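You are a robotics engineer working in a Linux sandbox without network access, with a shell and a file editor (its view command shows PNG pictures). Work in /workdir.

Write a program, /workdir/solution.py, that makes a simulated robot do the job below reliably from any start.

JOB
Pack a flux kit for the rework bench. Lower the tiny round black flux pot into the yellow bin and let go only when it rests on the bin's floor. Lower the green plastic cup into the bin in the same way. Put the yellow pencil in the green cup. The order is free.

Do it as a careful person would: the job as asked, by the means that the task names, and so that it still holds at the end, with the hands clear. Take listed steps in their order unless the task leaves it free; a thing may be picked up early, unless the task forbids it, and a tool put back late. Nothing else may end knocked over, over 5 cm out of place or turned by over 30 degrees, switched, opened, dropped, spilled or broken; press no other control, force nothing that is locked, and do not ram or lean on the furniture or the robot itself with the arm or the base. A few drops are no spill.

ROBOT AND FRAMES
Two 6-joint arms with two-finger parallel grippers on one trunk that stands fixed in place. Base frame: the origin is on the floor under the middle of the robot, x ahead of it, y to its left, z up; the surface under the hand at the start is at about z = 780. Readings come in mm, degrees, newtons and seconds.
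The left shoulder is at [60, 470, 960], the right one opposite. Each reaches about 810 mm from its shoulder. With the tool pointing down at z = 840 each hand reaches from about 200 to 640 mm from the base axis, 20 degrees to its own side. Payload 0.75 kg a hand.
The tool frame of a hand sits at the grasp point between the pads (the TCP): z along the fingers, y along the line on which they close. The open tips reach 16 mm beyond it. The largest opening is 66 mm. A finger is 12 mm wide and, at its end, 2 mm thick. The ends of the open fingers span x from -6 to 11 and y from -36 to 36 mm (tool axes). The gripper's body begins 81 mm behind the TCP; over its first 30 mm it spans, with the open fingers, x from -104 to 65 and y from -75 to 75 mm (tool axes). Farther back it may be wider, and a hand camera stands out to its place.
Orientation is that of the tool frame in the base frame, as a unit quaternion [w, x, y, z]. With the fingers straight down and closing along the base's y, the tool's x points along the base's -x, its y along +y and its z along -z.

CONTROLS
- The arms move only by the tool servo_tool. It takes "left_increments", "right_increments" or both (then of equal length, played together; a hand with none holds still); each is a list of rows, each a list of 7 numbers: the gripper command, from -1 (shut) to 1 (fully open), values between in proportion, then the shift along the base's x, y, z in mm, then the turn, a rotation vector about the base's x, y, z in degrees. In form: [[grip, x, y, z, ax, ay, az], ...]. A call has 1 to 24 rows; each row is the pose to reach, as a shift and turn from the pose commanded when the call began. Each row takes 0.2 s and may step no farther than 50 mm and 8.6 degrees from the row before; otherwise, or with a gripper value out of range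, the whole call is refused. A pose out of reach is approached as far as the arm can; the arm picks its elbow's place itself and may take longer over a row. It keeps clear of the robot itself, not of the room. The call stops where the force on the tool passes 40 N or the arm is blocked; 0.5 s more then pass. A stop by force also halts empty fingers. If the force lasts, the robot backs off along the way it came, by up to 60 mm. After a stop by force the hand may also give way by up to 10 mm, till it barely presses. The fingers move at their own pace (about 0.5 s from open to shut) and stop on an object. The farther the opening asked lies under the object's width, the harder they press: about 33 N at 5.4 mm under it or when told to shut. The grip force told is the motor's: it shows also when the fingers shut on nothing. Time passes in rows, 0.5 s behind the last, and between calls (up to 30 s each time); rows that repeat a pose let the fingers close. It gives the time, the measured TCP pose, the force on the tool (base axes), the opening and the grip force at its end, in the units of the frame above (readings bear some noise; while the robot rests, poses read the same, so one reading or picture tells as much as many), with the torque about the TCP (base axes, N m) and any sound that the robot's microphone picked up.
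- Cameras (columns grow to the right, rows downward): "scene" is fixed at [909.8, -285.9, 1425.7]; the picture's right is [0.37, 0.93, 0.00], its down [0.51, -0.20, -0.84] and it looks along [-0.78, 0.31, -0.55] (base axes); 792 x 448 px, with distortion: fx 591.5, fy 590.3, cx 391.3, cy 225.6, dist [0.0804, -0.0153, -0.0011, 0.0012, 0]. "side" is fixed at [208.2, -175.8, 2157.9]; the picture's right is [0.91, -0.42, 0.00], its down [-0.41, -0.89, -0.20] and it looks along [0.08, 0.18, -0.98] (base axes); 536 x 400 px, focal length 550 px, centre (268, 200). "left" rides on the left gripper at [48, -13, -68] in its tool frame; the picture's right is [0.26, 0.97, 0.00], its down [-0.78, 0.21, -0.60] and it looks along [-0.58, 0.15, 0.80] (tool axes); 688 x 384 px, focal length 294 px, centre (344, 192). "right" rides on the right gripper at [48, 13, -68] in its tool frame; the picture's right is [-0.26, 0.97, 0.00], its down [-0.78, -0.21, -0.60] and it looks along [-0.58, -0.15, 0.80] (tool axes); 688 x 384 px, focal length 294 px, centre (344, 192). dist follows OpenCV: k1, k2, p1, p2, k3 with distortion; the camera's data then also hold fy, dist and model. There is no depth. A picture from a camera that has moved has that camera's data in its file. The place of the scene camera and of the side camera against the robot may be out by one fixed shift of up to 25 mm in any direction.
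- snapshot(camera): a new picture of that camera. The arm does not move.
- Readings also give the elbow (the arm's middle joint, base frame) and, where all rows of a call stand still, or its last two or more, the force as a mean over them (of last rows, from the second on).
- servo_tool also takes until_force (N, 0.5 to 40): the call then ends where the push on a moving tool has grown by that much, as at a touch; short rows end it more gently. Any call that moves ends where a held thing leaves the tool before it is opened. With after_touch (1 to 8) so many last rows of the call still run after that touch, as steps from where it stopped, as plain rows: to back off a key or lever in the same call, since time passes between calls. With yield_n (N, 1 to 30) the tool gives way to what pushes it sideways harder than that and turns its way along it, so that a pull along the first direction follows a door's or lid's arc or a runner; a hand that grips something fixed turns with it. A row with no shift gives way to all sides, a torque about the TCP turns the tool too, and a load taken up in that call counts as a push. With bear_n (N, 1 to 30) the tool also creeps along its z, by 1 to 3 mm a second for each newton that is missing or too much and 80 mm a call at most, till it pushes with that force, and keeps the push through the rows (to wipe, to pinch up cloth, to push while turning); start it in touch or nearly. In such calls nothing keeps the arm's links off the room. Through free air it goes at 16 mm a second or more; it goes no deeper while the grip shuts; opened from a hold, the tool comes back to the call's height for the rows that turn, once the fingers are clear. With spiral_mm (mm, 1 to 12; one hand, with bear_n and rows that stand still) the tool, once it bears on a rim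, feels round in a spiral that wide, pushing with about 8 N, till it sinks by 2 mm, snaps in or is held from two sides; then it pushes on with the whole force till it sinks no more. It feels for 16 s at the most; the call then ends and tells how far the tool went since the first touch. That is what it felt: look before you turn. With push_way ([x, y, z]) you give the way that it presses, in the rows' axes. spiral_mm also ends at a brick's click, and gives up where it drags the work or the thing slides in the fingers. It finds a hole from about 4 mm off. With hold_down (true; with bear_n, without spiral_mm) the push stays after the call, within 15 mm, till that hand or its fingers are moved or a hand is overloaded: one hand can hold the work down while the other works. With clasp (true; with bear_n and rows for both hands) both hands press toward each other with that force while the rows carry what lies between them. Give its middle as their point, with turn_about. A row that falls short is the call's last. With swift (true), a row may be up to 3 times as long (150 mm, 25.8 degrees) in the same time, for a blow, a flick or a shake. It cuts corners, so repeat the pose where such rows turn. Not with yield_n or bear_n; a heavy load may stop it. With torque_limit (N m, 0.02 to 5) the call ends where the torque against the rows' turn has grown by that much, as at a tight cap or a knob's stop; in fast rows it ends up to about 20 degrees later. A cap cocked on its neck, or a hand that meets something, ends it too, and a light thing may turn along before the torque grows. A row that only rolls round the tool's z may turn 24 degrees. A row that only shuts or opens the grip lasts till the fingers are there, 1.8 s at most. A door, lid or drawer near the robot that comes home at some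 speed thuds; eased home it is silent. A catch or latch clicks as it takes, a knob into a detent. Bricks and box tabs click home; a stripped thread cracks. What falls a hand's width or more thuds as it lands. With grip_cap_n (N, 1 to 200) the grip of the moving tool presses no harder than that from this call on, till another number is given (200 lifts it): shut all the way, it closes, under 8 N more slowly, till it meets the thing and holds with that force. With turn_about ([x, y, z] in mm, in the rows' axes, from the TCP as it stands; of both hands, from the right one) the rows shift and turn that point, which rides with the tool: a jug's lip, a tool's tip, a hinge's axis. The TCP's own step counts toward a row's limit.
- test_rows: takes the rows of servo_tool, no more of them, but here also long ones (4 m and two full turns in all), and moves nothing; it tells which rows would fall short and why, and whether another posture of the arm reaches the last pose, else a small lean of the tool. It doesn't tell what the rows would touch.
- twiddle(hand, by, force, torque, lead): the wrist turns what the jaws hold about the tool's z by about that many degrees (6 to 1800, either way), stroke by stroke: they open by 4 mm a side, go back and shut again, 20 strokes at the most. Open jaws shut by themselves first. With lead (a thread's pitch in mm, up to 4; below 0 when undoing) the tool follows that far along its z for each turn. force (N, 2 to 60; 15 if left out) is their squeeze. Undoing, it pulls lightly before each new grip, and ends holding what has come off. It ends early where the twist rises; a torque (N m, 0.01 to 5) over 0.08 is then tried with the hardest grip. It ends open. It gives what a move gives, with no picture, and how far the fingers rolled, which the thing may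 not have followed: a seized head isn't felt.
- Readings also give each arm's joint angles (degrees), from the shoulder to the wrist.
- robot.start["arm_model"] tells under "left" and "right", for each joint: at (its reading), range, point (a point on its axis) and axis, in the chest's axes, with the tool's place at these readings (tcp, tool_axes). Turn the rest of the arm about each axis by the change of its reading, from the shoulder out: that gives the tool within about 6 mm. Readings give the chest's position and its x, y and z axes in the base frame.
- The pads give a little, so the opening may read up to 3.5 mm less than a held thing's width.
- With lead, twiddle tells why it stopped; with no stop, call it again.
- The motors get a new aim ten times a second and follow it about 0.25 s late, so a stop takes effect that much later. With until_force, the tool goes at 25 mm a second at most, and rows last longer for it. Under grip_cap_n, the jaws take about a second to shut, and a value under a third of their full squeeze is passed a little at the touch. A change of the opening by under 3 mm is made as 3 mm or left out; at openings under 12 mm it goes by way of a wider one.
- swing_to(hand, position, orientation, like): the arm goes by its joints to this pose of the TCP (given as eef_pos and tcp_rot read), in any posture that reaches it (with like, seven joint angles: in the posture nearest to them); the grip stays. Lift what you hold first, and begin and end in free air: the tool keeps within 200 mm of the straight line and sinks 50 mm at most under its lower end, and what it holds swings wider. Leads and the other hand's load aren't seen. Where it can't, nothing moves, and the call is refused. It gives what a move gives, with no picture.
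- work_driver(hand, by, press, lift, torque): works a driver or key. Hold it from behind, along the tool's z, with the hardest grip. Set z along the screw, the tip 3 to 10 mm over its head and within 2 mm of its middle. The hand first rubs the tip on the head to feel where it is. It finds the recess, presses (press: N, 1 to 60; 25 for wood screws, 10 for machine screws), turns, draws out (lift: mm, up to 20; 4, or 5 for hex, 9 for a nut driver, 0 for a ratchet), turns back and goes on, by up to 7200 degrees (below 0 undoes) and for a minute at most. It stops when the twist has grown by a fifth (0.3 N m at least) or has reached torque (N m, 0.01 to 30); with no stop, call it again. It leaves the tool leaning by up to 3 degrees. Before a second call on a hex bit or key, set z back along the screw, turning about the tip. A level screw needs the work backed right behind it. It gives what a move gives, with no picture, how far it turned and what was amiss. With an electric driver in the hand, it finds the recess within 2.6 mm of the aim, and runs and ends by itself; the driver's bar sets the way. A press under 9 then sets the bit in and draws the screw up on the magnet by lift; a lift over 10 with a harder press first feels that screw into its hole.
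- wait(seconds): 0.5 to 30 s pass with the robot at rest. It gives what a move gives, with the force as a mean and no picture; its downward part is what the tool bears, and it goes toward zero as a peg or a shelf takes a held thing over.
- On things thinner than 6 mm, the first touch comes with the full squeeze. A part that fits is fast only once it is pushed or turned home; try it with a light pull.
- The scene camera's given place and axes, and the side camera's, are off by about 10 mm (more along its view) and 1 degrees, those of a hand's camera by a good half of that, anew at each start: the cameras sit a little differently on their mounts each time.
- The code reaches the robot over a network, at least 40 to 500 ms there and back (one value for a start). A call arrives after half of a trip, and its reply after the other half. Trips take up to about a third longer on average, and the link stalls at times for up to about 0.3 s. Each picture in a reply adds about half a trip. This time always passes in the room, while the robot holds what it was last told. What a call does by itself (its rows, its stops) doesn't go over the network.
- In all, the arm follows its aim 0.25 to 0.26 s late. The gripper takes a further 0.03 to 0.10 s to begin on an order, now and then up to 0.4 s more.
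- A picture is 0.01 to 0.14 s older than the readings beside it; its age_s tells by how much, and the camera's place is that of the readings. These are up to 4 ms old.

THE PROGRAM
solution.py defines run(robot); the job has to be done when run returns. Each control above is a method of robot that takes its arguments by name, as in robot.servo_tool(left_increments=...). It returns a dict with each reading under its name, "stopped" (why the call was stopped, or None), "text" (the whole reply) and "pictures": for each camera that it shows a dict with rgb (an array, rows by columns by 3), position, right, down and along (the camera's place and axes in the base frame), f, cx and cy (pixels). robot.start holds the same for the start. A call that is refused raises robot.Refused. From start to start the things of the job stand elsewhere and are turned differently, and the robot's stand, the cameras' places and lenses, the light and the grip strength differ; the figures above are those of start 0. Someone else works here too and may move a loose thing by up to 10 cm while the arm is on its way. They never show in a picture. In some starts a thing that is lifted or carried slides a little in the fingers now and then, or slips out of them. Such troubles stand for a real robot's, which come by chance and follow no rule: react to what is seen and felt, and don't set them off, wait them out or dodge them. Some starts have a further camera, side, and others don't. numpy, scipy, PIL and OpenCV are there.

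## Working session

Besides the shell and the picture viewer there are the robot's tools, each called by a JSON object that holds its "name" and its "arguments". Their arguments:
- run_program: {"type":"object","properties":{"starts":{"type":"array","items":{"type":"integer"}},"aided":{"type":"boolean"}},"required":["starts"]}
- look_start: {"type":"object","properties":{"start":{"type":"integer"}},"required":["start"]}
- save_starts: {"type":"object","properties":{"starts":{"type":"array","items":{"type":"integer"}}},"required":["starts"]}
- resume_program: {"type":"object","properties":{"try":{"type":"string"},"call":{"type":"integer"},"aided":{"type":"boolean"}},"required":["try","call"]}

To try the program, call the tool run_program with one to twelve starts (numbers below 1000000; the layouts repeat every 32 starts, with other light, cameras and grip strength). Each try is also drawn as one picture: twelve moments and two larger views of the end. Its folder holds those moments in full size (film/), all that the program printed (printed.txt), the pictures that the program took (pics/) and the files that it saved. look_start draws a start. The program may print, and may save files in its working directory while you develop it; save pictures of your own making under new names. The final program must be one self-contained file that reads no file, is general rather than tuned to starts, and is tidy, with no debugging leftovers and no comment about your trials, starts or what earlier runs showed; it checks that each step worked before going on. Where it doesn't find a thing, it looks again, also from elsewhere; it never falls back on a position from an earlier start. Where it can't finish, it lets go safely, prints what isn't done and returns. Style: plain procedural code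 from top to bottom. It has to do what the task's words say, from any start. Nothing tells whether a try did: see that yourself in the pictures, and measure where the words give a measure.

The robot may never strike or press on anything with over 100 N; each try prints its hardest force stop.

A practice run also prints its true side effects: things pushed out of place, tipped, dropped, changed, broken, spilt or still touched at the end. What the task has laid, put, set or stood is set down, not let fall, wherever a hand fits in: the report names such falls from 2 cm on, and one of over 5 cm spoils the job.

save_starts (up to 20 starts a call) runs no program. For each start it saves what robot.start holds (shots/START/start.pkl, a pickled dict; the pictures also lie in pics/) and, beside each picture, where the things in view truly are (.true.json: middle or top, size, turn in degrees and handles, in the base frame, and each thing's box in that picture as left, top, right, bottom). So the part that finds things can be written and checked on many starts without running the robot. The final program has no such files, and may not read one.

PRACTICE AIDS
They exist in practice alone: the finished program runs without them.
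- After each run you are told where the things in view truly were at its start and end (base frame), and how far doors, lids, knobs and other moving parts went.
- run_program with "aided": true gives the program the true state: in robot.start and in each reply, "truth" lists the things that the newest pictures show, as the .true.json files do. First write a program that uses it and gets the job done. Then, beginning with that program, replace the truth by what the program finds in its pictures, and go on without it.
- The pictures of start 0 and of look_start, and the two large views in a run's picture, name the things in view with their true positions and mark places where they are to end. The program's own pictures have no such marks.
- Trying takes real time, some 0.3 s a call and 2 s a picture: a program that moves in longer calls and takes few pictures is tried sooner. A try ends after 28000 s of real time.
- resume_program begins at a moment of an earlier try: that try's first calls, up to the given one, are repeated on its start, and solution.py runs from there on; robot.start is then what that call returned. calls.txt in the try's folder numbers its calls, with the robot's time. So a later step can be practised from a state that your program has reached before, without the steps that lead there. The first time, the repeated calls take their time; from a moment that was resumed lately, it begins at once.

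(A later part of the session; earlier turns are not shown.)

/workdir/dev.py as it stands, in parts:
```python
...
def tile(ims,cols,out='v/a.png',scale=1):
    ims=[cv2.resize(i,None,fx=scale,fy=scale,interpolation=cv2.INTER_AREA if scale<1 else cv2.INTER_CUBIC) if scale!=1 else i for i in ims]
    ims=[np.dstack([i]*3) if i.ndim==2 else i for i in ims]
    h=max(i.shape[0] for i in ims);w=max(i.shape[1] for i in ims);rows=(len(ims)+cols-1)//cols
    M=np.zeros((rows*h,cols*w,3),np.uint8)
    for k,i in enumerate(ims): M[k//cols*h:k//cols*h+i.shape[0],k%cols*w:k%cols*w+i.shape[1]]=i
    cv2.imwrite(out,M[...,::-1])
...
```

{"name": "run_program", "arguments": {"starts": [224,225,226,227,228,229,230,231,232,233,234,235]}}

```text
start 224: the program ran to its end; ended at 555 s after 337 calls; force stops 0; side effects: none; picture: runs/033_start224/film.png
truly, at the start (base frame, mm): flux pot middle [332.0, -262.0, 789.0], turned -106.0 degrees; parts bin middle [364.0, -55.0, 843.0], turned 160.0 degrees; plastic cup middle [385.0, 213.0, 833.0], turned 149.0 degrees; pencil middle [253.0, 332.0, 784.0], turned -85.0 degrees; build list middle [560.0, 43.0, 780.0], its own corners [[518.0, 155.0, 780.0], [489.0, -53.0, 780.0], [603.0, -69.0, 780.0], [632.0, 139.0, 780.0]], 100% lying open; glue box middle [320.0, -368.0, 789.0], turned -90.0 degrees; test jig erase button middle [584.0, 391.0, 821.0], slid to -0.0 (shut 0.0, open 2.0); test jig power switch middle [545.0, 441.0, 827.0], slid to 0.0 (shut 0.0, open 12.0)
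truly, at the end (base frame, mm): flux pot middle [404.0, -79.0, 793.0], turned 115.0 degrees; parts bin middle [364.0, -55.0, 843.0], turned 160.0 degrees; plastic cup middle [358.0, -44.0, 837.0], turned -150.0 degrees; pencil middle [357.0, -44.0, 824.0], turned -73.0 degrees; glue box middle [320.0, -368.0, 789.0], turned -90.0 degrees; case back middle [530.0, -470.0, 785.0], turned -90.0 degrees; test jig power switch middle [545.0, 441.0, 827.0], slid to 0.0 (shut 0.0, open 12.0); smudged case back middle [530.0, -518.0, 785.0], turned -90.0 degrees; circuit board middle [535.0, -405.0, 790.0], turned -55.0 degrees; open watch head middle [535.0, -405.0, 789.0], turned -90.0 degrees; circuit board middle [540.0, -350.0, 790.0], turned -90.0 degrees; open watch head middle [540.0, -350.0, 789.0], turned -90.0 degrees; test jig flash button middle [584.0, 479.0, 821.0], slid to -0.0 (shut 0.0, open 2.0); test jig test button middle [584.0, 435.0, 821.0], slid to -0.0 (shut 0.0, open 2.0)
truly, parts that move: test jig erase button slides from 0 (shut) to 2 (open) mm: -0 at the start, -0 to -0 on the way, -0 at the end; test jig power switch slides from 0 (shut) to 12 (open) mm: 0 at the start, 0 to 0 on the way, 0 at the end; test jig flash button slides from 0 (shut) to 2 (open) mm: -0 at the start, -0 to -0 on the way, -0 at the end; test jig test button slides from 0 (shut) to 2 (open) mm: -0 at the start, -0 to -0 on the way, -0 at the end; top gift box lid turns from 0 (shut) to 150 (open) degrees: -0 at the start, -0 to -0 on the way, -0 at the end; middle gift box lid turns from 0 (shut) to 150 (open) degrees: -0 at the start, -0 to -0 on the way, -0 at the end; bottom gift box lid turns from 0 (shut) to 150 (open) degrees: -0 at the start, -0 to -0 on the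 way, -0 at the end; test jig clamp turns from 0 (shut) to 100 (open) degrees: -0 at the start, -0 to -0 on the way, -0 at the end
The flux kit is packed.

start 225: the program ran to its end; ended at 409 s after 266 calls; force stops 0; side effects: none; picture: runs/033_start225/film.png
truly, at the start (base frame, mm): flux pot middle [505.0, -410.0, 789.0], turned 106.0 degrees; parts bin middle [372.0, -121.0, 843.0], turned -140.0 degrees; plastic cup middle [389.0, 97.0, 833.0], turned 180.0 degrees; pencil middle [355.0, 288.0, 784.0], turned -123.0 degrees; glue box middle [370.0, -418.0, 789.0], turned -90.0 degrees
truly, at the end (base frame, mm): flux pot middle [403.0, -88.0, 793.0], turned -145.0 degrees; parts bin middle [372.0, -121.0, 843.0], turned -140.0 degrees; plastic cup middle [386.0, -143.0, 837.0], turned 116.0 degrees; pencil middle [386.0, -142.0, 824.0], turned -61.0 degrees; glue box middle [370.0, -418.0, 789.0], turned -90.0 degrees
truly, parts that move: test jig power switch slides from 0 (shut) to 12 (open) mm: 0 at the start, 0 to 0 on the way, 0 at the end; top gift box lid turns from 0 (shut) to 150 (open) degrees: -0 at the start, -0 to -0 on the way, -0 at the end; middle gift box lid turns from 0 (shut) to 150 (open) degrees: -0 at the start, -0 to -0 on the way, -0 at the end; bottom gift box lid turns from 0 (shut) to 150 (open) degrees: -0 at the start, -0 to -0 on the way, -0 at the end; test jig test button slides from 0 (shut) to 2 (open) mm: -0 at the start, -0 to -0 on the way, -0 at the end; test jig erase button slides from 0 (shut) to 2 (open) mm: -0 at the start, -0 to -0 on the way, -0 at the end; test jig flash button slides from 0 (shut) to 2 (open) mm: -0 at the start, -0 to -0 on the way, -0 at the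 end; test jig clamp turns from 0 (shut) to 100 (open) degrees: -0 at the start, -0 to -0 on the way, -0 at the end
The flux kit is packed.

start 226: the program ran to its end; ended at 386 s after 268 calls; force stops 0; side effects: none; picture: runs/033_start226/film.png
truly, at the start (base frame, mm): flux pot middle [331.0, -246.0, 789.0], turned 135.0 degrees; parts bin middle [366.0, -83.0, 843.0], turned 107.0 degrees; plastic cup middle [406.0, 77.0, 833.0], turned -1.0 degrees; pencil middle [378.0, 248.0, 784.0], turned -94.0 degrees
truly, at the end (base frame, mm): flux pot middle [374.0, -128.0, 793.0], turned -83.0 degrees; parts bin middle [366.0, -83.0, 843.0], turned 107.0 degrees; plastic cup middle [415.0, -55.0, 837.0], turned 8.0 degrees; pencil middle [416.0, -55.0, 824.0], turned 160.0 degrees; glue box middle [370.0, -418.0, 789.0], turned -90.0 degrees; test jig power switch middle [595.0, 391.0, 827.0], slid to 0.0 (shut 0.0, open 12.0)
truly, parts that move: test jig power switch slides from 0 (shut) to 12 (open) mm: 0 at the start, 0 to 0 on the way, 0 at the end; top gift box lid turns from 0 (shut) to 150 (open) degrees: -0 at the start, -0 to -0 on the way, -0 at the end; middle gift box lid turns from 0 (shut) to 150 (open) degrees: -0 at the start, -0 to -0 on the way, -0 at the end; bottom gift box lid turns from 0 (shut) to 150 (open) degrees: -0 at the start, -0 to -0 on the way, -0 at the end; test jig test button slides from 0 (shut) to 2 (open) mm: -0 at the start, -0 to -0 on the way, -0 at the end; test jig erase button slides from 0 (shut) to 2 (open) mm: -0 at the start, -0 to -0 on the way, -0 at the end; test jig flash button slides from 0 (shut) to 2 (open) mm: -0 at the start, -0 to -0 on the way, -0 at the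 end; test jig clamp turns from 0 (shut) to 100 (open) degrees: -0 at the start, -0 to -0 on the way, -0 at the end
The flux kit is packed.

start 227: the program ran to its end; ended at 444 s after 276 calls; force stops 0; side effects: none; picture: runs/033_start227/film.png
truly, at the start (base frame, mm): flux pot middle [320.0, -306.0, 789.0], turned 156.0 degrees; parts bin middle [415.0, -122.0, 843.0], turned 159.0 degrees; plastic cup middle [438.0, 100.0, 833.0], turned 49.0 degrees; pencil middle [303.0, 350.0, 784.0], turned 57.0 degrees; test jig power switch middle [595.0, 391.0, 827.0], slid to 0.0 (shut 0.0, open 12.0)
truly, at the end (base frame, mm): parts bin middle [415.0, -122.0, 843.0], turned 159.0 degrees; plastic cup middle [421.0, -75.0, 837.0], turned 120.0 degrees; pencil middle [417.0, -75.0, 826.0], turned 161.0 degrees; glue box middle [370.0, -418.0, 789.0], turned -90.0 degrees; test jig power switch middle [595.0, 391.0, 827.0], slid to 0.0 (shut 0.0, open 12.0)
truly, parts that move: test jig power switch slides from 0 (shut) to 12 (open) mm: 0 at the start, 0 to 0 on the way, 0 at the end; top gift box lid turns from 0 (shut) to 150 (open) degrees: -0 at the start, -0 to -0 on the way, -0 at the end; middle gift box lid turns from 0 (shut) to 150 (open) degrees: -0 at the start, -0 to -0 on the way, -0 at the end; bottom gift box lid turns from 0 (shut) to 150 (open) degrees: -0 at the start, -0 to -0 on the way, -0 at the end; test jig test button slides from 0 (shut) to 2 (open) mm: -0 at the start, -0 to -0 on the way, -0 at the end; test jig erase button slides from 0 (shut) to 2 (open) mm: -0 at the start, -0 to -0 on the way, -0 at the end; test jig flash button slides from 0 (shut) to 2 (open) mm: -0 at the start, -0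 to -0 on the way, -0 at the end; test jig clamp turns from 0 (shut) to 100 (open) degrees: -0 at the start, -0 to -0 on the way, -0 at the end
The flux kit is packed.

start 228: the program ran to its end; ended at 367 s after 271 calls; force stops 0; side effects: none; picture: runs/033_start228/film.png
truly, at the start (base frame, mm): flux pot middle [361.0, -214.0, 789.0], turned 133.0 degrees; parts bin middle [447.0, -23.0, 843.0], turned -88.0 degrees; plastic cup middle [404.0, 150.0, 833.0], turned -63.0 degrees; pencil middle [369.0, 305.0, 784.0], turned -54.0 degrees; glue box middle [420.0, -368.0, 789.0], turned -90.0 degrees
truly, at the end (base frame, mm): flux pot middle [433.0, 20.0, 793.0], turned 84.0 degrees; parts bin middle [447.0, -23.0, 843.0], turned -88.0 degrees; plastic cup middle [503.0, -21.0, 837.0], turned 28.0 degrees; pencil middle [502.0, -22.0, 824.0], turned -29.0 degrees; glue box middle [420.0, -368.0, 789.0], turned -90.0 degrees
truly, parts that move: top gift box lid turns from 0 (shut) to 150 (open) degrees: -0 at the start, -0 to -0 on the way, -0 at the end; middle gift box lid turns from 0 (shut) to 150 (open) degrees: -0 at the start, -0 to -0 on the way, -0 at the end; test jig power switch slides from 0 (shut) to 12 (open) mm: 0 at the start, 0 to 0 on the way, 0 at the end; test jig erase button slides from 0 (shut) to 2 (open) mm: -0 at the start, -0 to -0 on the way, -0 at the end; test jig test button slides from 0 (shut) to 2 (open) mm: -0 at the start, -0 to -0 on the way, -0 at the end; test jig flash button slides from 0 (shut) to 2 (open) mm: -0 at the start, -0 to -0 on the way, -0 at the end; test jig clamp turns from 0 (shut) to 100 (open) degrees: -0 at the start, -0 to -0 on the way, -0 at the end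; first part of the stud strap turns from -40 (shut) to 40 (open) degrees: -0.3 at the start, -0.3 to -0.3 on the way, -0.3 at the end
The flux kit is packed.

start 229: the program ran to its end; ended at 365 s after 263 calls; force stops 0; side effects: none; picture: runs/033_start229/film.png
truly, at the start (base frame, mm): flux pot middle [456.0, -379.0, 789.0], turned -22.0 degrees; parts bin middle [355.0, -133.0, 843.0], turned -173.0 degrees; plastic cup middle [350.0, 90.0, 833.0], turned -20.0 degrees; pencil middle [256.0, 325.0, 784.0], turned 137.0 degrees; glue box middle [320.0, -418.0, 789.0], turned -90.0 degrees; build list middle [560.0, -7.0, 780.0], its own corners [[518.0, 105.0, 780.0], [489.0, -103.0, 780.0], [603.0, -119.0, 780.0], [632.0, 89.0, 780.0]], 100% lying open
truly, at the end (base frame, mm): flux pot middle [394.0, -130.0, 793.0], turned 10.0 degrees; parts bin middle [355.0, -133.0, 843.0], turned -173.0 degrees; plastic cup middle [361.0, -174.0, 837.0], turned -110.0 degrees; pencil middle [360.0, -174.0, 824.0], turned -31.0 degrees; glue box middle [320.0, -418.0, 789.0], turned -90.0 degrees; circuit board middle [535.0, -455.0, 790.0], turned -55.0 degrees; open watch head middle [535.0, -455.0, 789.0], turned -90.0 degrees; test jig power switch middle [545.0, 391.0, 827.0], slid to 0.0 (shut 0.0, open 12.0); case back middle [530.0, -520.0, 785.0], turned -90.0 degrees; circuit board middle [540.0, -400.0, 790.0], turned -90.0 degrees; open watch head middle [540.0, -400.0, 789.0], turned -90.0 degrees; smudged case back middle [530.0, -568.0, 785.0], turned -90.0 degrees; test jig flash button middle [584.0, 429.0, 821.0], slid to -0.0 (shut 0.0, open 2.0); test jig test button middle [584.0, 385.0, 821.0], slid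 to -0.0 (shut 0.0, open 2.0); soldering mat middle [585.0, -475.0, 782.0], turned -90.0 degrees
truly, parts that move: test jig flash button slides from 0 (shut) to 2 (open) mm: -0 at the start, -0 to -0 on the way, -0 at the end; test jig test button slides from 0 (shut) to 2 (open) mm: -0 at the start, -0 to -0 on the way, -0 at the end; top gift box lid turns from 0 (shut) to 150 (open) degrees: -0 at the start, -0 to -0 on the way, -0 at the end; middle gift box lid turns from 0 (shut) to 150 (open) degrees: -0 at the start, -0 to -0 on the way, -0 at the end; bottom gift box lid turns from 0 (shut) to 150 (open) degrees: -0 at the start, -0 to -0 on the way, -0 at the end; first part of the holed strap turns from -40 (shut) to 40 (open) degrees: 0.3 at the start, 0.3 to 0.3 on the way, 0.3 at the end; test jig erase button slides from 0 (shut) to 2 (open) mm: -0 at the start, -0 to -0 on the way, -0 at the end; test jig power switch slides from 0 (shut) to 12 (open) mm: 0 at the start, 0 to 0 on the way, 0 at the end
The flux kit is packed.

start 230: the program ran to its end; ended at 547 s after 352 calls; force stops 0; side effects: none; picture: runs/033_start230/film.png
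truly, at the start (base frame, mm): flux pot middle [313.0, -256.0, 789.0], turned -45.0 degrees; parts bin middle [304.0, -102.0, 843.0], turned -1.0 degrees; plastic cup middle [292.0, 91.0, 833.0], turned 44.0 degrees; pencil middle [250.0, 331.0, 784.0], turned 112.0 degrees; test jig power switch middle [545.0, 341.0, 827.0], slid to 0.0 (shut 0.0, open 12.0); test jig erase button middle [584.0, 291.0, 821.0], slid to -0.0 (shut 0.0, open 2.0)
truly, at the end (base frame, mm): flux pot middle [414.0, -135.0, 793.0], turned -135.0 degrees; parts bin middle [370.0, -119.0, 843.0], turned -1.0 degrees; plastic cup middle [369.0, -93.0, 837.0], turned 110.0 degrees; pencil middle [369.0, -92.0, 824.0], turned -88.0 degrees; glue box middle [320.0, -468.0, 789.0], turned -90.0 degrees; test jig power switch middle [545.0, 341.0, 827.0], slid to 0.0 (shut 0.0, open 12.0); circuit board middle [535.0, -505.0, 790.0], turned -55.0 degrees; circuit board middle [540.0, -450.0, 790.0], turned -90.0 degrees; open watch head middle [535.0, -505.0, 789.0], turned -90.0 degrees; open watch head middle [540.0, -450.0, 789.0], turned -90.0 degrees; test jig flash button middle [584.0, 379.0, 821.0], slid to -0.0 (shut 0.0, open 2.0); case back middle [530.0, -570.0, 785.0], turned -90.0 degrees; charger middle [565.0, 565.0, 797.0], turned -90.0 degrees; test jig test button middle [584.0, 335.0, 821.0], slid to -0.0 (shut 0.0, open 2.0)
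truly, parts that move: test jig power switch slides from 0 (shut) to 12 (open) mm: 0 at the start, 0 to 0 on the way, 0 at the end; test jig erase button slides from 0 (shut) to 2 (open) mm: -0 at the start, -0 to -0 on the way, -0 at the end; test jig flash button slides from 0 (shut) to 2 (open) mm: -0 at the start, -0 to -0 on the way, -0 at the end; bottom gift box lid turns from 0 (shut) to 150 (open) degrees: -0 at the start, -0 to -0 on the way, -0 at the end; first part of the holed strap turns from -40 (shut) to 40 (open) degrees: 0.3 at the start, 0.3 to 0.3 on the way, 0.3 at the end; first part of the stud strap turns from -40 (shut) to 40 (open) degrees: -0.3 at the start, -0.3 to -0.3 on the way, -0.3 at the end; middle gift box lid turns from 0 (shut) to 150 (open) degrees: -0 at the start, -0 to -0 on the way, -0 at the end; top gift box lid turns from 0 (shut) to 150 (open) degrees: -0 at the start, -0 to -0 on the way, -0 at the end
The flux kit is packed.

start 231: the program ran to its end; ended at 533 s after 298 calls; force stops 0; side effects: none; picture: runs/033_start231/film.png
truly, at the start (base frame, mm): flux pot middle [454.0, -302.0, 789.0], turned -141.0 degrees; parts bin middle [409.0, -85.0, 843.0], turned -8.0 degrees; plastic cup middle [358.0, 148.0, 833.0], turned -63.0 degrees; pencil middle [470.0, 269.0, 784.0], turned -128.0 degrees; test jig power switch middle [595.0, 391.0, 827.0], slid to 0.0 (shut 0.0, open 12.0)
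truly, at the end (base frame, mm): flux pot middle [451.0, -111.0, 793.0], turned 161.0 degrees; parts bin middle [409.0, -85.0, 843.0], turned -8.0 degrees; plastic cup middle [426.0, -56.0, 837.0], turned -29.0 degrees; pencil middle [429.0, -57.0, 824.0], turned -123.0 degrees; glue box middle [370.0, -418.0, 789.0], turned -90.0 degrees; test jig power switch middle [595.0, 391.0, 827.0], slid to 0.0 (shut 0.0, open 12.0)
truly, parts that move: test jig power switch slides from 0 (shut) to 12 (open) mm: 0 at the start, 0 to 0 on the way, 0 at the end; top gift box lid turns from 0 (shut) to 150 (open) degrees: -0 at the start, -0 to -0 on the way, -0 at the end; middle gift box lid turns from 0 (shut) to 150 (open) degrees: -0 at the start, -0 to -0 on the way, -0 at the end; bottom gift box lid turns from 0 (shut) to 150 (open) degrees: -0 at the start, -0 to -0 on the way, -0 at the end; test jig test button slides from 0 (shut) to 2 (open) mm: -0 at the start, -0 to -0 on the way, -0 at the end; test jig erase button slides from 0 (shut) to 2 (open) mm: -0 at the start, -0 to -0 on the way, -0 at the end; test jig flash button slides from 0 (shut) to 2 (open) mm: -0 at the start, -0 to -0 on the way, -0 at the end; test jig clamp turns from 0 (shut) to 100 (open) degrees: -0 at the start, -0 to -0 on the way, -0 at the end
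The flux kit is packed.

start 232: the program ran to its end; ended at 481 s after 343 calls; force stops 0; side effects: none; picture: runs/033_start232/film.png
truly, at the start (base frame, mm): flux pot middle [388.0, -273.0, 789.0], turned 138.0 degrees; parts bin middle [426.0, -96.0, 843.0], turned 170.0 degrees; plastic cup middle [370.0, 156.0, 833.0], turned 65.0 degrees; pencil middle [480.0, 226.0, 784.0], turned -36.0 degrees
truly, at the end (base frame, mm): flux pot middle [466.0, -108.0, 793.0], turned 9.0 degrees; parts bin middle [426.0, -96.0, 843.0], turned 170.0 degrees; plastic cup middle [430.0, -53.0, 837.0], turned 111.0 degrees; pencil middle [429.0, -53.0, 824.0], turned 85.0 degrees; glue box middle [420.0, -418.0, 789.0], turned -90.0 degrees
truly, parts that move: top gift box lid turns from 0 (shut) to 150 (open) degrees: -0 at the start, -0 to -0 on the way, -0 at the end; test jig power switch slides from 0 (shut) to 12 (open) mm: 0 at the start, 0 to 0 on the way, 0 at the end; test jig test button slides from 0 (shut) to 2 (open) mm: -0 at the start, -0 to -0 on the way, -0 at the end; test jig erase button slides from 0 (shut) to 2 (open) mm: -0 at the start, -0 to -0 on the way, -0 at the end; test jig flash button slides from 0 (shut) to 2 (open) mm: -0 at the start, -0 to -0 on the way, -0 at the end; test jig clamp turns from 0 (shut) to 100 (open) degrees: -0 at the start, -0 to -0 on the way, -0 at the end; third part of the stud strap turns from -40 (shut) to 40 (open) degrees: 0.1 at the start, 0.1 to 0.1 on the way, 0.1 at the end; bottom gift box lid turns from 0 (shut) to 150 (open) degrees: -0 at the start, -0 to -0 on the way, -0 at the end
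The flux kit is packed.

start 233: the program ran to its end; ended at 382 s after 266 calls; force stops 0; side effects: none; picture: runs/033_start233/film.png
truly, at the start (base frame, mm): flux pot middle [336.0, -320.0, 789.0], turned -13.0 degrees; parts bin middle [372.0, -111.0, 843.0], turned 19.0 degrees; plastic cup middle [464.0, 248.0, 833.0], turned 65.0 degrees; pencil middle [321.0, 217.0, 784.0], turned -108.0 degrees; test jig power switch middle [595.0, 391.0, 827.0], slid to 0.0 (shut 0.0, open 12.0)
truly, at the end (base frame, mm): flux pot middle [421.0, -109.0, 793.0], turned -124.0 degrees; parts bin middle [372.0, -111.0, 843.0], turned 19.0 degrees; plastic cup middle [371.0, -137.0, 837.0], turned 104.0 degrees; pencil middle [370.0, -137.0, 824.0], turned -103.0 degrees; glue box middle [370.0, -418.0, 789.0], turned -90.0 degrees; circuit board middle [585.0, -455.0, 790.0], turned -55.0 degrees; open watch head middle [585.0, -455.0, 789.0], turned -90.0 degrees; case back middle [580.0, -520.0, 785.0], turned -90.0 degrees
truly, parts that move: test jig power switch slides from 0 (shut) to 12 (open) mm: 0 at the start, 0 to 0 on the way, 0 at the end; top gift box lid turns from 0 (shut) to 150 (open) degrees: -0 at the start, -0 to -0 on the way, -0 at the end; middle gift box lid turns from 0 (shut) to 150 (open) degrees: -0 at the start, -0 to -0 on the way, -0 at the end; bottom gift box lid turns from 0 (shut) to 150 (open) degrees: -0 at the start, -0 to -0 on the way, -0 at the end; test jig test button slides from 0 (shut) to 2 (open) mm: -0 at the start, -0 to -0 on the way, -0 at the end; test jig erase button slides from 0 (shut) to 2 (open) mm: -0 at the start, -0 to -0 on the way, -0 at the end; test jig clamp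 turns from 0 (shut) to 100 (open) degrees: -0 at the start, -0 to -0 on the way, -0 at the end; test jig flash button slides from 0 (shut) to 2 (open) mm: -0 at the start, -0 to -0 on the way, -0 at the end
The flux kit is packed.

start 234: the program ran to its end; ended at 417 s after 271 calls; force stops 0; side effects: none; picture: runs/033_start234/film.png
truly, at the start (base frame, mm): flux pot middle [254.0, -275.0, 789.0], turned -112.0 degrees; parts bin middle [322.0, -91.0, 843.0], turned 75.0 degrees; plastic cup middle [324.0, 89.0, 833.0], turned 96.0 degrees; pencil middle [353.0, 262.0, 784.0], turned -145.0 degrees; test jig power switch middle [545.0, 391.0, 827.0], slid to 0.0 (shut 0.0, open 12.0); test jig erase button middle [584.0, 341.0, 821.0], slid to -0.0 (shut 0.0, open 2.0); build list middle [560.0, -7.0, 780.0], its own corners [[518.0, 105.0, 780.0], [489.0, -103.0, 780.0], [603.0, -119.0, 780.0], [632.0, 89.0, 780.0]], 100% lying open; glue box middle [320.0, -418.0, 789.0], turned -90.0 degrees; test jig test button middle [584.0, 385.0, 821.0], slid to -0.0 (shut 0.0, open 2.0)
truly, at the end (base frame, mm): flux pot middle [326.0, -136.0, 793.0], turned -7.0 degrees; parts bin middle [322.0, -91.0, 843.0], turned 75.0 degrees; plastic cup middle [375.0, -91.0, 837.0], turned 52.0 degrees; pencil middle [375.0, -93.0, 824.0], turned 25.0 degrees; glue box middle [320.0, -418.0, 789.0], turned -90.0 degrees; test jig power switch middle [545.0, 391.0, 827.0], slid to 0.0 (shut 0.0, open 12.0); circuit board middle [535.0, -455.0, 790.0], turned -55.0 degrees; open watch head middle [535.0, -455.0, 789.0], turned -90.0 degrees; case back middle [530.0, -520.0, 785.0], turned -90.0 degrees; circuit board middle [540.0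, -400.0, 790.0], turned -90.0 degrees; open watch head middle [540.0, -400.0, 789.0], turned -90.0 degrees; smudged case back middle [530.0, -568.0, 785.0], turned -90.0 degrees; test jig flash button middle [584.0, 429.0, 821.0], slid to -0.0 (shut 0.0, open 2.0); test jig test button middle [584.0, 385.0, 821.0], slid to -0.0 (shut 0.0, open 2.0)
truly, parts that move: test jig power switch slides from 0 (shut) to 12 (open) mm: 0 at the start, 0 to 0 on the way, 0 at the end; test jig erase button slides from 0 (shut) to 2 (open) mm: -0 at the start, -0 to -0 on the way, -0 at the end; test jig test button slides from 0 (shut) to 2 (open) mm: -0 at the start, -0 to -0 on the way, -0 at the end; test jig flash button slides from 0 (shut) to 2 (open) mm: -0 at the start, -0 to -0 on the way, -0 at the end; top gift box lid turns from 0 (shut) to 150 (open) degrees: -0 at the start, -0 to -0 on the way, -0 at the end; bottom gift box lid turns from 0 (shut) to 150 (open) degrees: -0 at the start, -0 to -0 on the way, -0 at the end; first part of the holed strap turns from -40 (shut) to 40 (open) degrees: 0.3 at the start, 0.3 to 0.3 on the way, 0.3 at the end; middle gift box lid turns from 0 (shut) to 150 (open) degrees: -0 at the start, -0 to -0 on the way, -0 at the end
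The flux kit is packed.

start 235: the program ran to its end; ended at 443 s after 294 calls; force stops 0; side effects: none; picture: runs/033_start235/film.png
truly, at the start (base frame, mm): flux pot middle [244.0, -286.0, 789.0], turned 100.0 degrees; parts bin middle [331.0, -31.0, 843.0], turned -83.0 degrees; plastic cup middle [351.0, 143.0, 833.0], turned 64.0 degrees; pencil middle [453.0, 235.0, 784.0], turned 42.0 degrees; test jig power switch middle [545.0, 391.0, 827.0], slid to 0.0 (shut 0.0, open 12.0); test jig erase button middle [584.0, 341.0, 821.0], slid to -0.0 (shut 0.0, open 2.0); build list middle [560.0, -7.0, 780.0], its own corners [[518.0, 105.0, 780.0], [489.0, -103.0, 780.0], [603.0, -119.0, 780.0], [632.0, 89.0, 780.0]], 100% lying open; test jig test button middle [584.0, 385.0, 821.0], slid to -0.0 (shut 0.0, open 2.0); glue box middle [320.0, -418.0, 789.0], turned -90.0 degrees
truly, at the end (base frame, mm): flux pot middle [340.0, -70.0, 793.0], turned -151.0 degrees; parts bin middle [331.0, -31.0, 843.0], turned -83.0 degrees; plastic cup middle [278.0, -36.0, 837.0], turned 70.0 degrees; pencil middle [279.0, -35.0, 824.0], turned -80.0 degrees; glue box middle [320.0, -418.0, 789.0], turned -90.0 degrees; circuit board middle [535.0, -455.0, 790.0], turned -55.0 degrees; open watch head middle [535.0, -455.0, 789.0], turned -90.0 degrees; case back middle [530.0, -520.0, 785.0], turned -90.0 degrees; circuit board middle [540.0, -400.0, 790.0], turned -90.0 degrees; open watch head middle [540.0, -400.0, 789.0], turned -90.0 degrees; smudged case back middle [530.0, -568.0, 785.0], turned -90.0 degrees
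truly, parts that move: test jig power switch slides from 0 (shut) to 12 (open) mm: 0 at the start, 0 to 0 on the way, 0 at the end; test jig erase button slides from 0 (shut) to 2 (open) mm: -0 at the start, -0 to -0 on the way, -0 at the end; test jig test button slides from 0 (shut) to 2 (open) mm: -0 at the start, -0 to -0 on the way, -0 at the end; test jig flash button slides from 0 (shut) to 2 (open) mm: -0 at the start, -0 to -0 on the way, -0 at the end; top gift box lid turns from 0 (shut) to 150 (open) degrees: -0 at the start, -0 to -0 on the way, -0 at the end; middle gift box lid turns from 0 (shut) to 150 (open) degrees: -0 at the start, -0 to -0 on the way, -0 at the end; bottom gift box lid turns from 0 (shut) to 150 (open) degrees: -0 at the start, -0 to -0 on the way, -0 at the end; first part of the holed strap turns from -40 (shut) to 40 (open) degrees: 0.3 at the start, 0.3 to 0.3 on the way, 0.3 at the end
The flux kit is packed.
```

```bash
cd /workdir && python - <<'EOF'
from dev import *
fs=sorted(glob.glob('runs/033_start227/pics/*.png'))[-2:]
gs=sorted(glob.glob('runs/033_start230/film/*.png'))[3:9]
print(fs,gs);tile([cv2.resize(cv2.imread(f)[...,::-1],(600,336)) for f in fs+gs],2)
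EOF
```

```text
['runs/033_start227/pics/309_right.png', 'runs/033_start227/pics/312_right.png'] ['runs/033_start230/film/03_74s.png', 'runs/033_start230/film/04_134s.png', 'runs/033_start230/film/05_162s.png', 'runs/033_start230/film/06_201s.png', 'runs/033_start230/film/07_239s.png', 'runs/033_start230/film/08_300s.png']
```

View /workdir/v/a.png

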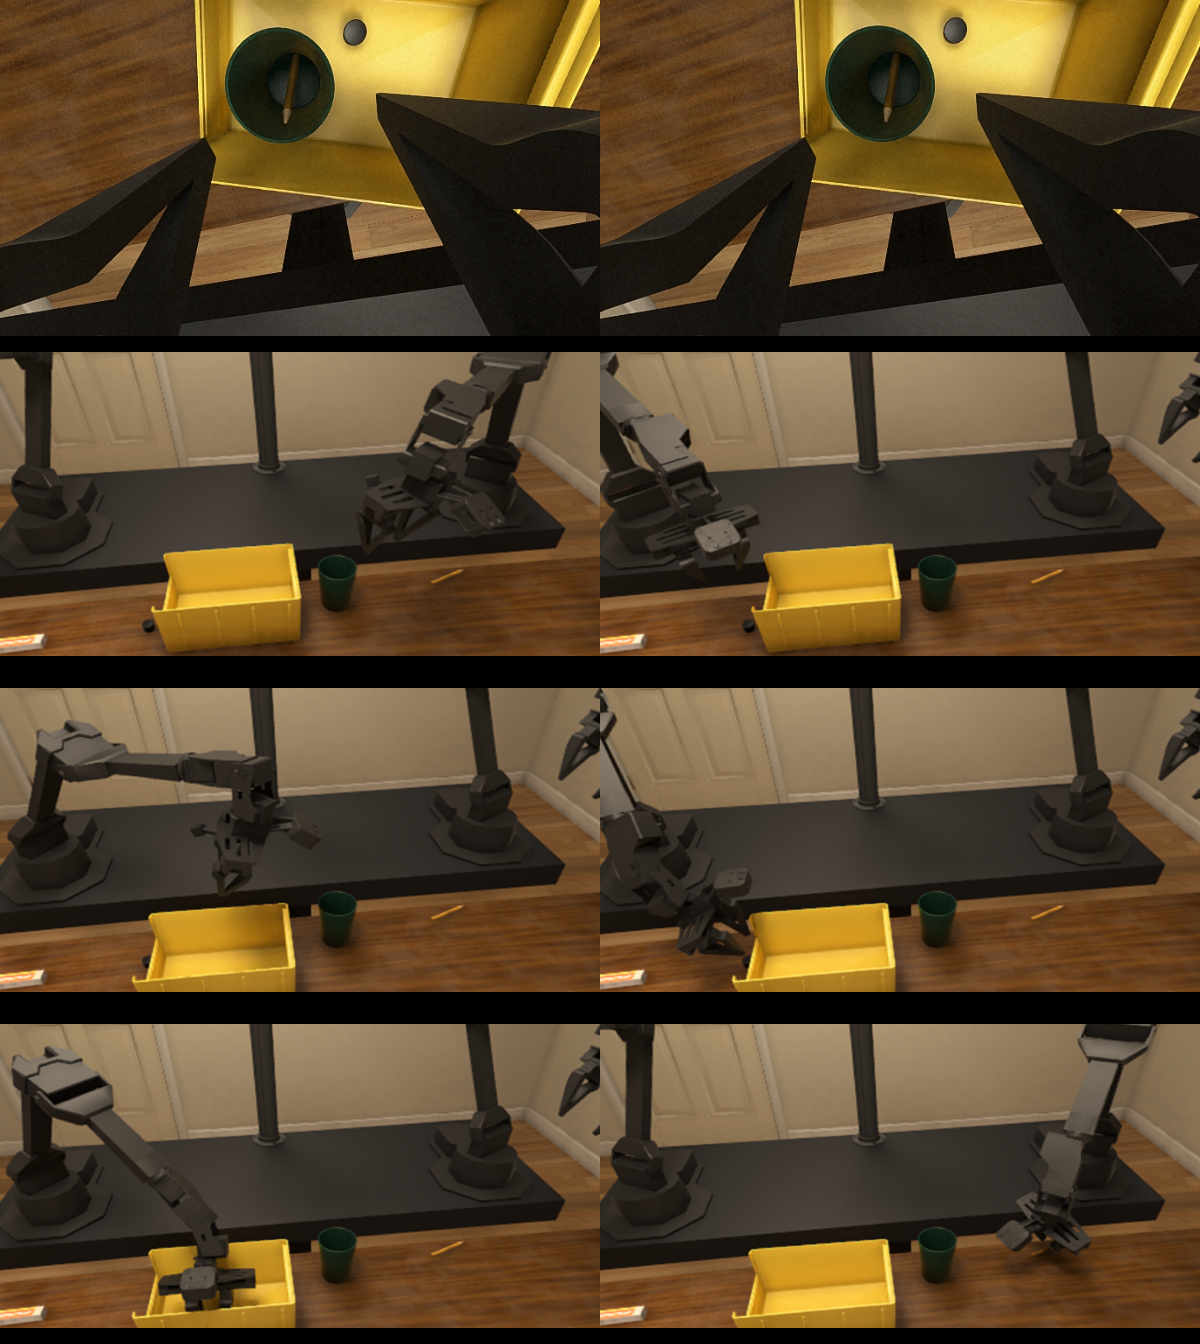

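{"name": "run_program", "arguments": {"starts": [236,237,238,239,240,241,242,243]}}

```text
start 236: the program ran to its end; ended at 605 s after 343 calls; force stops 0; side effects: none; picture: runs/034_start236/film.png
truly, at the start (base frame, mm): flux pot middle [320.0, -328.0, 789.0], turned -160.0 degrees; parts bin middle [365.0, -145.0, 843.0], turned 90.0 degrees; plastic cup middle [444.0, 151.0, 833.0], turned 106.0 degrees; pencil middle [386.0, 266.0, 784.0], turned -168.0 degrees
truly, at the end (base frame, mm): flux pot middle [382.0, -180.0, 793.0], turned -66.0 degrees; parts bin middle [365.0, -145.0, 843.0], turned 90.0 degrees; plastic cup middle [316.0, -161.0, 837.0], turned -98.0 degrees; pencil middle [318.0, -166.0, 824.0], turned -163.0 degrees; glue box middle [370.0, -418.0, 789.0], turned -90.0 degrees
truly, parts that move: test jig power switch slides from 0 (shut) to 12 (open) mm: 0 at the start, 0 to 0 on the way, 0 at the end; top gift box lid turns from 0 (shut) to 150 (open) degrees: -0 at the start, -0 to -0 on the way, -0 at the end; middle gift box lid turns from 0 (shut) to 150 (open) degrees: -0 at the start, -0 to -0 on the way, -0 at the end; bottom gift box lid turns from 0 (shut) to 150 (open) degrees: -0 at the start, -0 to -0 on the way, -0 at the end; test jig test button slides from 0 (shut) to 2 (open) mm: -0 at the start, -0 to -0 on the way, -0 at the end; test jig erase button slides from 0 (shut) to 2 (open) mm: -0 at the start, -0 to -0 on the way, -0 at the end; test jig flash button slides from 0 (shut) to 2 (open) mm: -0 at the start, -0 to -0 on the way, -0 at the end; test jig clamp turns from 0 (shut) to 100 (open) degrees: -0 at the start, -0 to -0 on the way, -0 at the end
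The flux kit is packed.

start 237: the program ran to its end; ended at 428 s after 272 calls; force stops 0; side effects: none; picture: runs/034_start237/film.png
truly, at the start (base frame, mm): flux pot middle [307.0, -377.0, 789.0], turned 42.0 degrees; parts bin middle [396.0, -128.0, 843.0], turned 37.0 degrees; plastic cup middle [312.0, 181.0, 833.0], turned 136.0 degrees; pencil middle [385.0, 290.0, 784.0], turned -163.0 degrees; glue box middle [370.0, -418.0, 789.0], turned -90.0 degrees
truly, at the end (base frame, mm): flux pot middle [442.0, -115.0, 793.0], turned -46.0 degrees; parts bin middle [396.0, -128.0, 843.0], turned 37.0 degrees; plastic cup middle [448.0, -168.0, 837.0], turned 52.0 degrees; pencil middle [450.0, -167.0, 824.0], turned 149.0 degrees; glue box middle [370.0, -418.0, 789.0], turned -90.0 degrees; test jig power switch middle [595.0, 391.0, 827.0], slid to 0.0 (shut 0.0, open 12.0)
truly, parts that move: top gift box lid turns from 0 (shut) to 150 (open) degrees: -0 at the start, -0 to -0 on the way, -0 at the end; middle gift box lid turns from 0 (shut) to 150 (open) degrees: -0 at the start, -0 to -0 on the way, -0 at the end; bottom gift box lid turns from 0 (shut) to 150 (open) degrees: -0 at the start, -0 to -0 on the way, -0 at the end; test jig power switch slides from 0 (shut) to 12 (open) mm: 0 at the start, 0 to 0 on the way, 0 at the end; test jig test button slides from 0 (shut) to 2 (open) mm: -0 at the start, -0 to -0 on the way, -0 at the end; test jig erase button slides from 0 (shut) to 2 (open) mm: -0 at the start, -0 to -0 on the way, -0 at the end; test jig flash button slides from 0 (shut) to 2 (open) mm: -0 at the start, -0 to -0 on the way, -0 at the end; test jig clamp turns from 0 (shut) to 100 (open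) degrees: -0 at the start, -0 to -0 on the way, -0 at the end
The flux kit is packed.

start 238: the program ran to its end; ended at 466 s after 275 calls; force stops 0; side effects: none; picture: runs/034_start238/film.png
truly, at the start (base frame, mm): flux pot middle [458.0, -173.0, 789.0], turned 33.0 degrees; parts bin middle [366.0, -17.0, 843.0], turned -93.0 degrees; plastic cup middle [392.0, 157.0, 833.0], turned -68.0 degrees; pencil middle [420.0, 385.0, 784.0], turned 99.0 degrees; test jig power switch middle [595.0, 391.0, 827.0], slid to 0.0 (shut 0.0, open 12.0); test jig erase button middle [634.0, 341.0, 821.0], slid to -0.0 (shut 0.0, open 2.0); test jig test button middle [634.0, 385.0, 821.0], slid to -0.0 (shut 0.0, open 2.0); test jig flash button middle [634.0, 429.0, 821.0], slid to -0.0 (shut 0.0, open 2.0)
truly, at the end (base frame, mm): flux pot middle [347.0, -52.0, 793.0], turned -150.0 degrees; parts bin middle [366.0, -17.0, 843.0], turned -93.0 degrees; plastic cup middle [400.0, -11.0, 837.0], turned 8.0 degrees; pencil middle [397.0, -11.0, 824.0], turned -80.0 degrees; glue box middle [370.0, -418.0, 789.0], turned -90.0 degrees
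truly, parts that move: test jig power switch slides from 0 (shut) to 12 (open) mm: 0 at the start, 0 to 0 on the way, 0 at the end; test jig erase button slides from 0 (shut) to 2 (open) mm: -0 at the start, -0 to -0 on the way, -0 at the end; test jig test button slides from 0 (shut) to 2 (open) mm: -0 at the start, -0 to -0 on the way, -0 at the end; test jig flash button slides from 0 (shut) to 2 (open) mm: -0 at the start, -0 to -0 on the way, -0 at the end; top gift box lid turns from 0 (shut) to 150 (open) degrees: -0 at the start, -0 to -0 on the way, -0 at the end; middle gift box lid turns from 0 (shut) to 150 (open) degrees: -0 at the start, -0 to -0 on the way, -0 at the end; bottom gift box lid turns from 0 (shut) to 150 (open) degrees: -0 at the start, -0 to -0 on the way, -0 at the end; test jig clamp turns from 0 (shut) to 100 (open) degrees: -0 at the start, -0 to -0 on the way, -0 at the end
The flux kit is packed.

start 239: the program ran to its end; ended at 581 s after 341 calls; force stops 0; side effects: none; picture: runs/034_start239/film.png
truly, at the start (base frame, mm): flux pot middle [454.0, -287.0, 789.0], turned 96.0 degrees; parts bin middle [383.0, -145.0, 843.0], turned -95.0 degrees; plastic cup middle [346.0, 133.0, 833.0], turned 130.0 degrees; pencil middle [482.0, 118.0, 784.0], turned -2.0 degrees; glue box middle [370.0, -418.0, 789.0], turned -90.0 degrees
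truly, at the end (base frame, mm): flux pot middle [384.0, -193.0, 793.0], turned -110.0 degrees; parts bin middle [383.0, -145.0, 843.0], turned -95.0 degrees; plastic cup middle [327.0, -129.0, 837.0], turned -124.0 degrees; pencil middle [326.0, -129.0, 824.0], turned -50.0 degrees; glue box middle [370.0, -418.0, 789.0], turned -90.0 degrees; test jig power switch middle [595.0, 391.0, 827.0], slid to 0.0 (shut 0.0, open 12.0)
truly, parts that move: test jig power switch slides from 0 (shut) to 12 (open) mm: 0 at the start, 0 to 0 on the way, 0 at the end; top gift box lid turns from 0 (shut) to 150 (open) degrees: -0 at the start, -0 to -0 on the way, -0 at the end; middle gift box lid turns from 0 (shut) to 150 (open) degrees: -0 at the start, -0 to -0 on the way, -0 at the end; bottom gift box lid turns from 0 (shut) to 150 (open) degrees: -0 at the start, -0 to -0 on the way, -0 at the end; test jig erase button slides from 0 (shut) to 2 (open) mm: -0 at the start, -0 to -0 on the way, -0 at the end; test jig test button slides from 0 (shut) to 2 (open) mm: -0 at the start, -0 to -0 on the way, -0 at the end; test jig flash button slides from 0 (shut) to 2 (open) mm: -0 at the start, -0 to -0 on the way, -0 at the end; test jig clamp turns from 0 (shut) to 100 (open) degrees: -0 at the start, -0 to -0 on the way, -0 at the end
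The flux kit is packed.

start 240: the program ran to its end; ended at 509 s after 289 calls; force stops 0; side effects: none; picture: runs/034_start240/film.png
truly, at the start (base frame, mm): flux pot middle [312.0, -285.0, 789.0], turned 177.0 degrees; parts bin middle [414.0, 4.0, 843.0], turned -2.0 degrees; plastic cup middle [311.0, 192.0, 833.0], turned -64.0 degrees; pencil middle [399.0, 229.0, 784.0], turned 121.0 degrees
truly, at the end (base frame, mm): flux pot middle [454.0, -11.0, 793.0], turned 39.0 degrees; parts bin middle [414.0, 4.0, 843.0], turned -2.0 degrees; plastic cup middle [415.0, 12.0, 837.0], turned -125.0 degrees; pencil middle [429.0, 7.0, 830.0], turned -24.0 degrees; glue box middle [370.0, -368.0, 789.0], turned -90.0 degrees; test jig power switch middle [595.0, 441.0, 827.0], slid to 0.0 (shut 0.0, open 12.0)
truly, parts that move: test jig power switch slides from 0 (shut) to 12 (open) mm: 0 at the start, 0 to 0 on the way, 0 at the end; top gift box lid turns from 0 (shut) to 150 (open) degrees: -0 at the start, -0 to -0 on the way, -0 at the end; bottom gift box lid turns from 0 (shut) to 150 (open) degrees: -0 at the start, -0 to -0 on the way, -0 at the end; test jig erase button slides from 0 (shut) to 2 (open) mm: -0 at the start, -0 to -0 on the way, -0 at the end; test jig test button slides from 0 (shut) to 2 (open) mm: -0 at the start, -0 to -0 on the way, -0 at the end; test jig flash button slides from 0 (shut) to 2 (open) mm: -0 at the start, -0 to -0 on the way, -0 at the end; test jig clamp turns from 0 (shut) to 100 (open) degrees: -0 at the start, -0 to -0 on the way, -0 at the end; second part of the stud strap turns from -40 (shut) to 40 (open) degrees: -0.1 at the start, -0.1 to -0.1 on the way, -0.1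 at the end
The flux kit is packed.

start 241: the program ran to its end; ended at 537 s after 331 calls; force stops 0; side effects: none; picture: runs/034_start241/film.png
truly, at the start (base frame, mm): flux pot middle [457.0, -254.0, 789.0], turned 146.0 degrees; parts bin middle [329.0, -33.0, 843.0], turned -51.0 degrees; plastic cup middle [391.0, 160.0, 833.0], turned -60.0 degrees; pencil middle [263.0, 312.0, 784.0], turned 149.0 degrees; build list middle [560.0, 43.0, 780.0], its own corners [[518.0, 155.0, 780.0], [489.0, -53.0, 780.0], [603.0, -69.0, 780.0], [632.0, 139.0, 780.0]], 100% lying open; glue box middle [320.0, -368.0, 789.0], turned -90.0 degrees
truly, at the end (base frame, mm): flux pot middle [344.0, -76.0, 793.0], turned -15.0 degrees; parts bin middle [329.0, -33.0, 843.0], turned -51.0 degrees; plastic cup middle [286.0, -64.0, 837.0], turned -45.0 degrees; pencil middle [285.0, -62.0, 824.0], turned -129.0 degrees; glue box middle [320.0, -368.0, 789.0], turned -90.0 degrees; case back middle [530.0, -470.0, 785.0], turned -90.0 degrees; smudged case back middle [530.0, -518.0, 785.0], turned -90.0 degrees; circuit board middle [535.0, -405.0, 790.0], turned -55.0 degrees; open watch head middle [535.0, -405.0, 789.0], turned -90.0 degrees; circuit board middle [540.0, -350.0, 790.0], turned -90.0 degrees; open watch head middle [540.0, -350.0, 789.0], turned -90.0 degrees
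truly, parts that move: test jig erase button slides from 0 (shut) to 2 (open) mm: -0 at the start, -0 to -0 on the way, -0 at the end; test jig power switch slides from 0 (shut) to 12 (open) mm: 0 at the start, 0 to 0 on the way, 0 at the end; top gift box lid turns from 0 (shut) to 150 (open) degrees: -0 at the start, -0 to -0 on the way, -0 at the end; middle gift box lid turns from 0 (shut) to 150 (open) degrees: -0 at the start, -0 to -0 on the way, -0 at the end; bottom gift box lid turns from 0 (shut) to 150 (open) degrees: -0 at the start, -0 to -0 on the way, -0 at the end; test jig test button slides from 0 (shut) to 2 (open) mm: -0 at the start, -0 to -0 on the way, -0 at the end; test jig flash button slides from 0 (shut) to 2 (open) mm: -0 at the start, -0 to -0 on the way, -0 at the end; test jig clamp turns from 0 (shut) to 100 (open) degrees: -0 at the start, -0 to -0 on the way, -0 at the end
The flux kit is packed.

start 242: the program ran to its end; ended at 560 s after 310 calls; force stops 0; side effects: none; picture: runs/034_start242/film.png
truly, at the start (base frame, mm): flux pot middle [508.0, -249.0, 789.0], turned 160.0 degrees; parts bin middle [439.0, -76.0, 843.0], turned -176.0 degrees; plastic cup middle [399.0, 235.0, 833.0], turned 17.0 degrees; pencil middle [549.0, 168.0, 784.0], turned -121.0 degrees
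truly, at the end (base frame, mm): flux pot middle [486.0, -76.0, 793.0], turned 72.0 degrees; parts bin middle [439.0, -76.0, 843.0], turned -176.0 degrees; plastic cup middle [434.0, -95.0, 837.0], turned 62.0 degrees; pencil middle [434.0, -97.0, 824.0], turned 140.0 degrees; glue box middle [420.0, -418.0, 789.0], turned -90.0 degrees
truly, parts that move: top gift box lid turns from 0 (shut) to 150 (open) degrees: -0 at the start, -0 to -0 on the way, -0 at the end; middle gift box lid turns from 0 (shut) to 150 (open) degrees: -0 at the start, -0 to -0 on the way, -0 at the end; test jig power switch slides from 0 (shut) to 12 (open) mm: 0 at the start, 0 to 0 on the way, 0 at the end; test jig test button slides from 0 (shut) to 2 (open) mm: -0 at the start, -0 to -0 on the way, -0 at the end; test jig erase button slides from 0 (shut) to 2 (open) mm: -0 at the start, -0 to -0 on the way, -0 at the end; test jig flash button slides from 0 (shut) to 2 (open) mm: -0 at the start, -0 to -0 on the way, -0 at the end; test jig clamp turns from 0 (shut) to 100 (open) degrees: -0 at the start, -0 to -0 on the way, -0 at the end; first part of the stud strap turns from -40 (shut) to 40 (open) degrees: -0.3 at the start, -0.3 to -0.3 on the way, -0.3 at the end
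The pencil has slipped out of the fingers.
The flux kit is packed.

start 243: the program ran to its end; ended at 500 s after 270 calls; force stops 0; side effects: none; picture: runs/034_start243/film.png
truly, at the start (base frame, mm): flux pot middle [418.0, -333.0, 789.0], turned 103.0 degrees; parts bin middle [332.0, -119.0, 843.0], turned 174.0 degrees; plastic cup middle [396.0, 87.0, 833.0], turned -2.0 degrees; pencil middle [397.0, 297.0, 784.0], turned -171.0 degrees; glue box middle [370.0, -418.0, 789.0], turned -90.0 degrees
truly, at the end (base frame, mm): flux pot middle [376.0, -126.0, 793.0], turned -28.0 degrees; parts bin middle [332.0, -119.0, 843.0], turned 174.0 degrees; plastic cup middle [343.0, -62.0, 837.0], turned 62.0 degrees; pencil middle [344.0, -63.0, 824.0], turned 104.0 degrees; glue box middle [370.0, -418.0, 789.0], turned -90.0 degrees
truly, parts that move: test jig power switch slides from 0 (shut) to 12 (open) mm: 0 at the start, 0 to 0 on the way, 0 at the end; top gift box lid turns from 0 (shut) to 150 (open) degrees: -0 at the start, -0 to -0 on the way, -0 at the end; bottom gift box lid turns from 0 (shut) to 150 (open) degrees: -0 at the start, -0 to -0 on the way, -0 at the end; test jig test button slides from 0 (shut) to 2 (open) mm: -0 at the start, -0 to -0 on the way, -0 at the end; test jig erase button slides from 0 (shut) to 2 (open) mm: -0 at the start, -0 to -0 on the way, -0 at the end; test jig flash button slides from 0 (shut) to 2 (open) mm: -0 at the start, -0 to -0 on the way, -0 at the end; test jig clamp turns from 0 (shut) to 100 (open) degrees: -0 at the start, -0 to -0 on the way, -0 at the end; charger power switch slides from 0 (shut) to 12 (open) mm: 0 at the start, 0 to 0 on the way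, 0 at the end
The flux kit is packed.
```

```bash
cd /workdir && cmp solution.py runs/034_start243/solution.py && cmp solution.py runs/030_start212/solution.py && echo "same file"; cat runs/03[034]_*/printed.txt | sort | uniq -c; grep -n "#" solution.py | grep -v -- "-----" | cut -c1-150; grep -n "^import\|^from" solution.py; python - <<'EOF'
from dev import *
tile([cv2.resize(cv2.imread(sorted(glob.glob(f'runs/03[34]_start{s}/pics/*.png'))[-1])[...,::-1],(400,224)) for s in range(232,244)],3)
EOF
```

```text
same file
     32 The flux kit is packed.
      1 The pencil has slipped out of the fingers.
19:JOINTS = [0, 1, 3, 4, 5, 6]          # the six real joints among the seven that are read
22:SAFE = TABLE + 160                   # whatever stays above this clears all things on the near part of the table
26:arms = {}     # per hand: link lengths, limits, calibration, last grip command, what it holds, level of its travel
27:state = {}    # the robot and its latest reply
28:world = {}    # where the things were last seen
128:# Cross-sections of a finger: z along the tool, its span in x, inner and outer face from the pad plane.
132:# Points on the outline of a fingertip as its camera sees it: x, distance from the pad plane, z.
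315:# Walls of the bin in its own frame (x0, x1, y0, y1, z0, z1); its low front lies towards -y.
324:MAP = np.array([[150.0, -640.0], [760.0, 640.0]])     # the part of the table that the hands work over
325:PALE = 4.8                # log brightness that paper and mats pass, and the pot does not
364:                         "ground": np.maximum(warm, np.minimum(3 * (light - PALE), 0.7)),      # wood, bin, paper or mat
497:    likely = np.array([4, 10, 4, 5, 1.5, 5, 4, 4, 4])       # it turns most easily about the closing line
667:OPEN = {"pot": 46.0, "pencil": 34.0, "cup": 36.0}       # finger gaps for going round each thing
668:LOOSE = {"pot": 36.0, "pencil": 15.0, "cup": 24.0}      # and for letting it go
669:PAD_X = 3.2               # middle of the pads along the tool's x
670:CAMERA = {"right": np.array([48.0, 13, -68]), "left": np.array([48.0, -13, -68])}       # in the tool frame
671:# Boxes of the gripper's body in the tool frame: rail, its top plate, motor, camera housing and its lower corner.
931:HELD = {"pot": (14.0, 24.0), "pencil": (3.0, 9.5), "cup": (0.7, 12.0)}      # finger gaps that each thing leaves
932:SQUEEZE = {"pot": 200, "pencil": 12, "cup": 200}       # caps on the grip force; a hard grip would flip the pencil away
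1069:PARK = (280, -470, 1120, 80, -35, 0)      # out of the other arm's way, with the bin in sight
1177:        state["alarm"] += 0.05      # it was a false alarm, which must not hold the job up again and again
1261:        state["floor"] = points[:, 2].min()      # if a fresh grip feels it there too, the floor truly is that low
1356:        state["put"].add("pencil")      # even if it slips out on the way, it may end up in the cup
1411:        for _ in range(2):      # the second round checks the cup's load and makes up for what is still open
9:import itertools
11:import cv2
12:import numpy as np
13:from scipy.ndimage import map_coordinates, percentile_filter
14:from scipy.optimize import least_squares, minimize
15:from scipy.spatial.distance import cdist
16:from scipy.spatial.transform import Rotation
```

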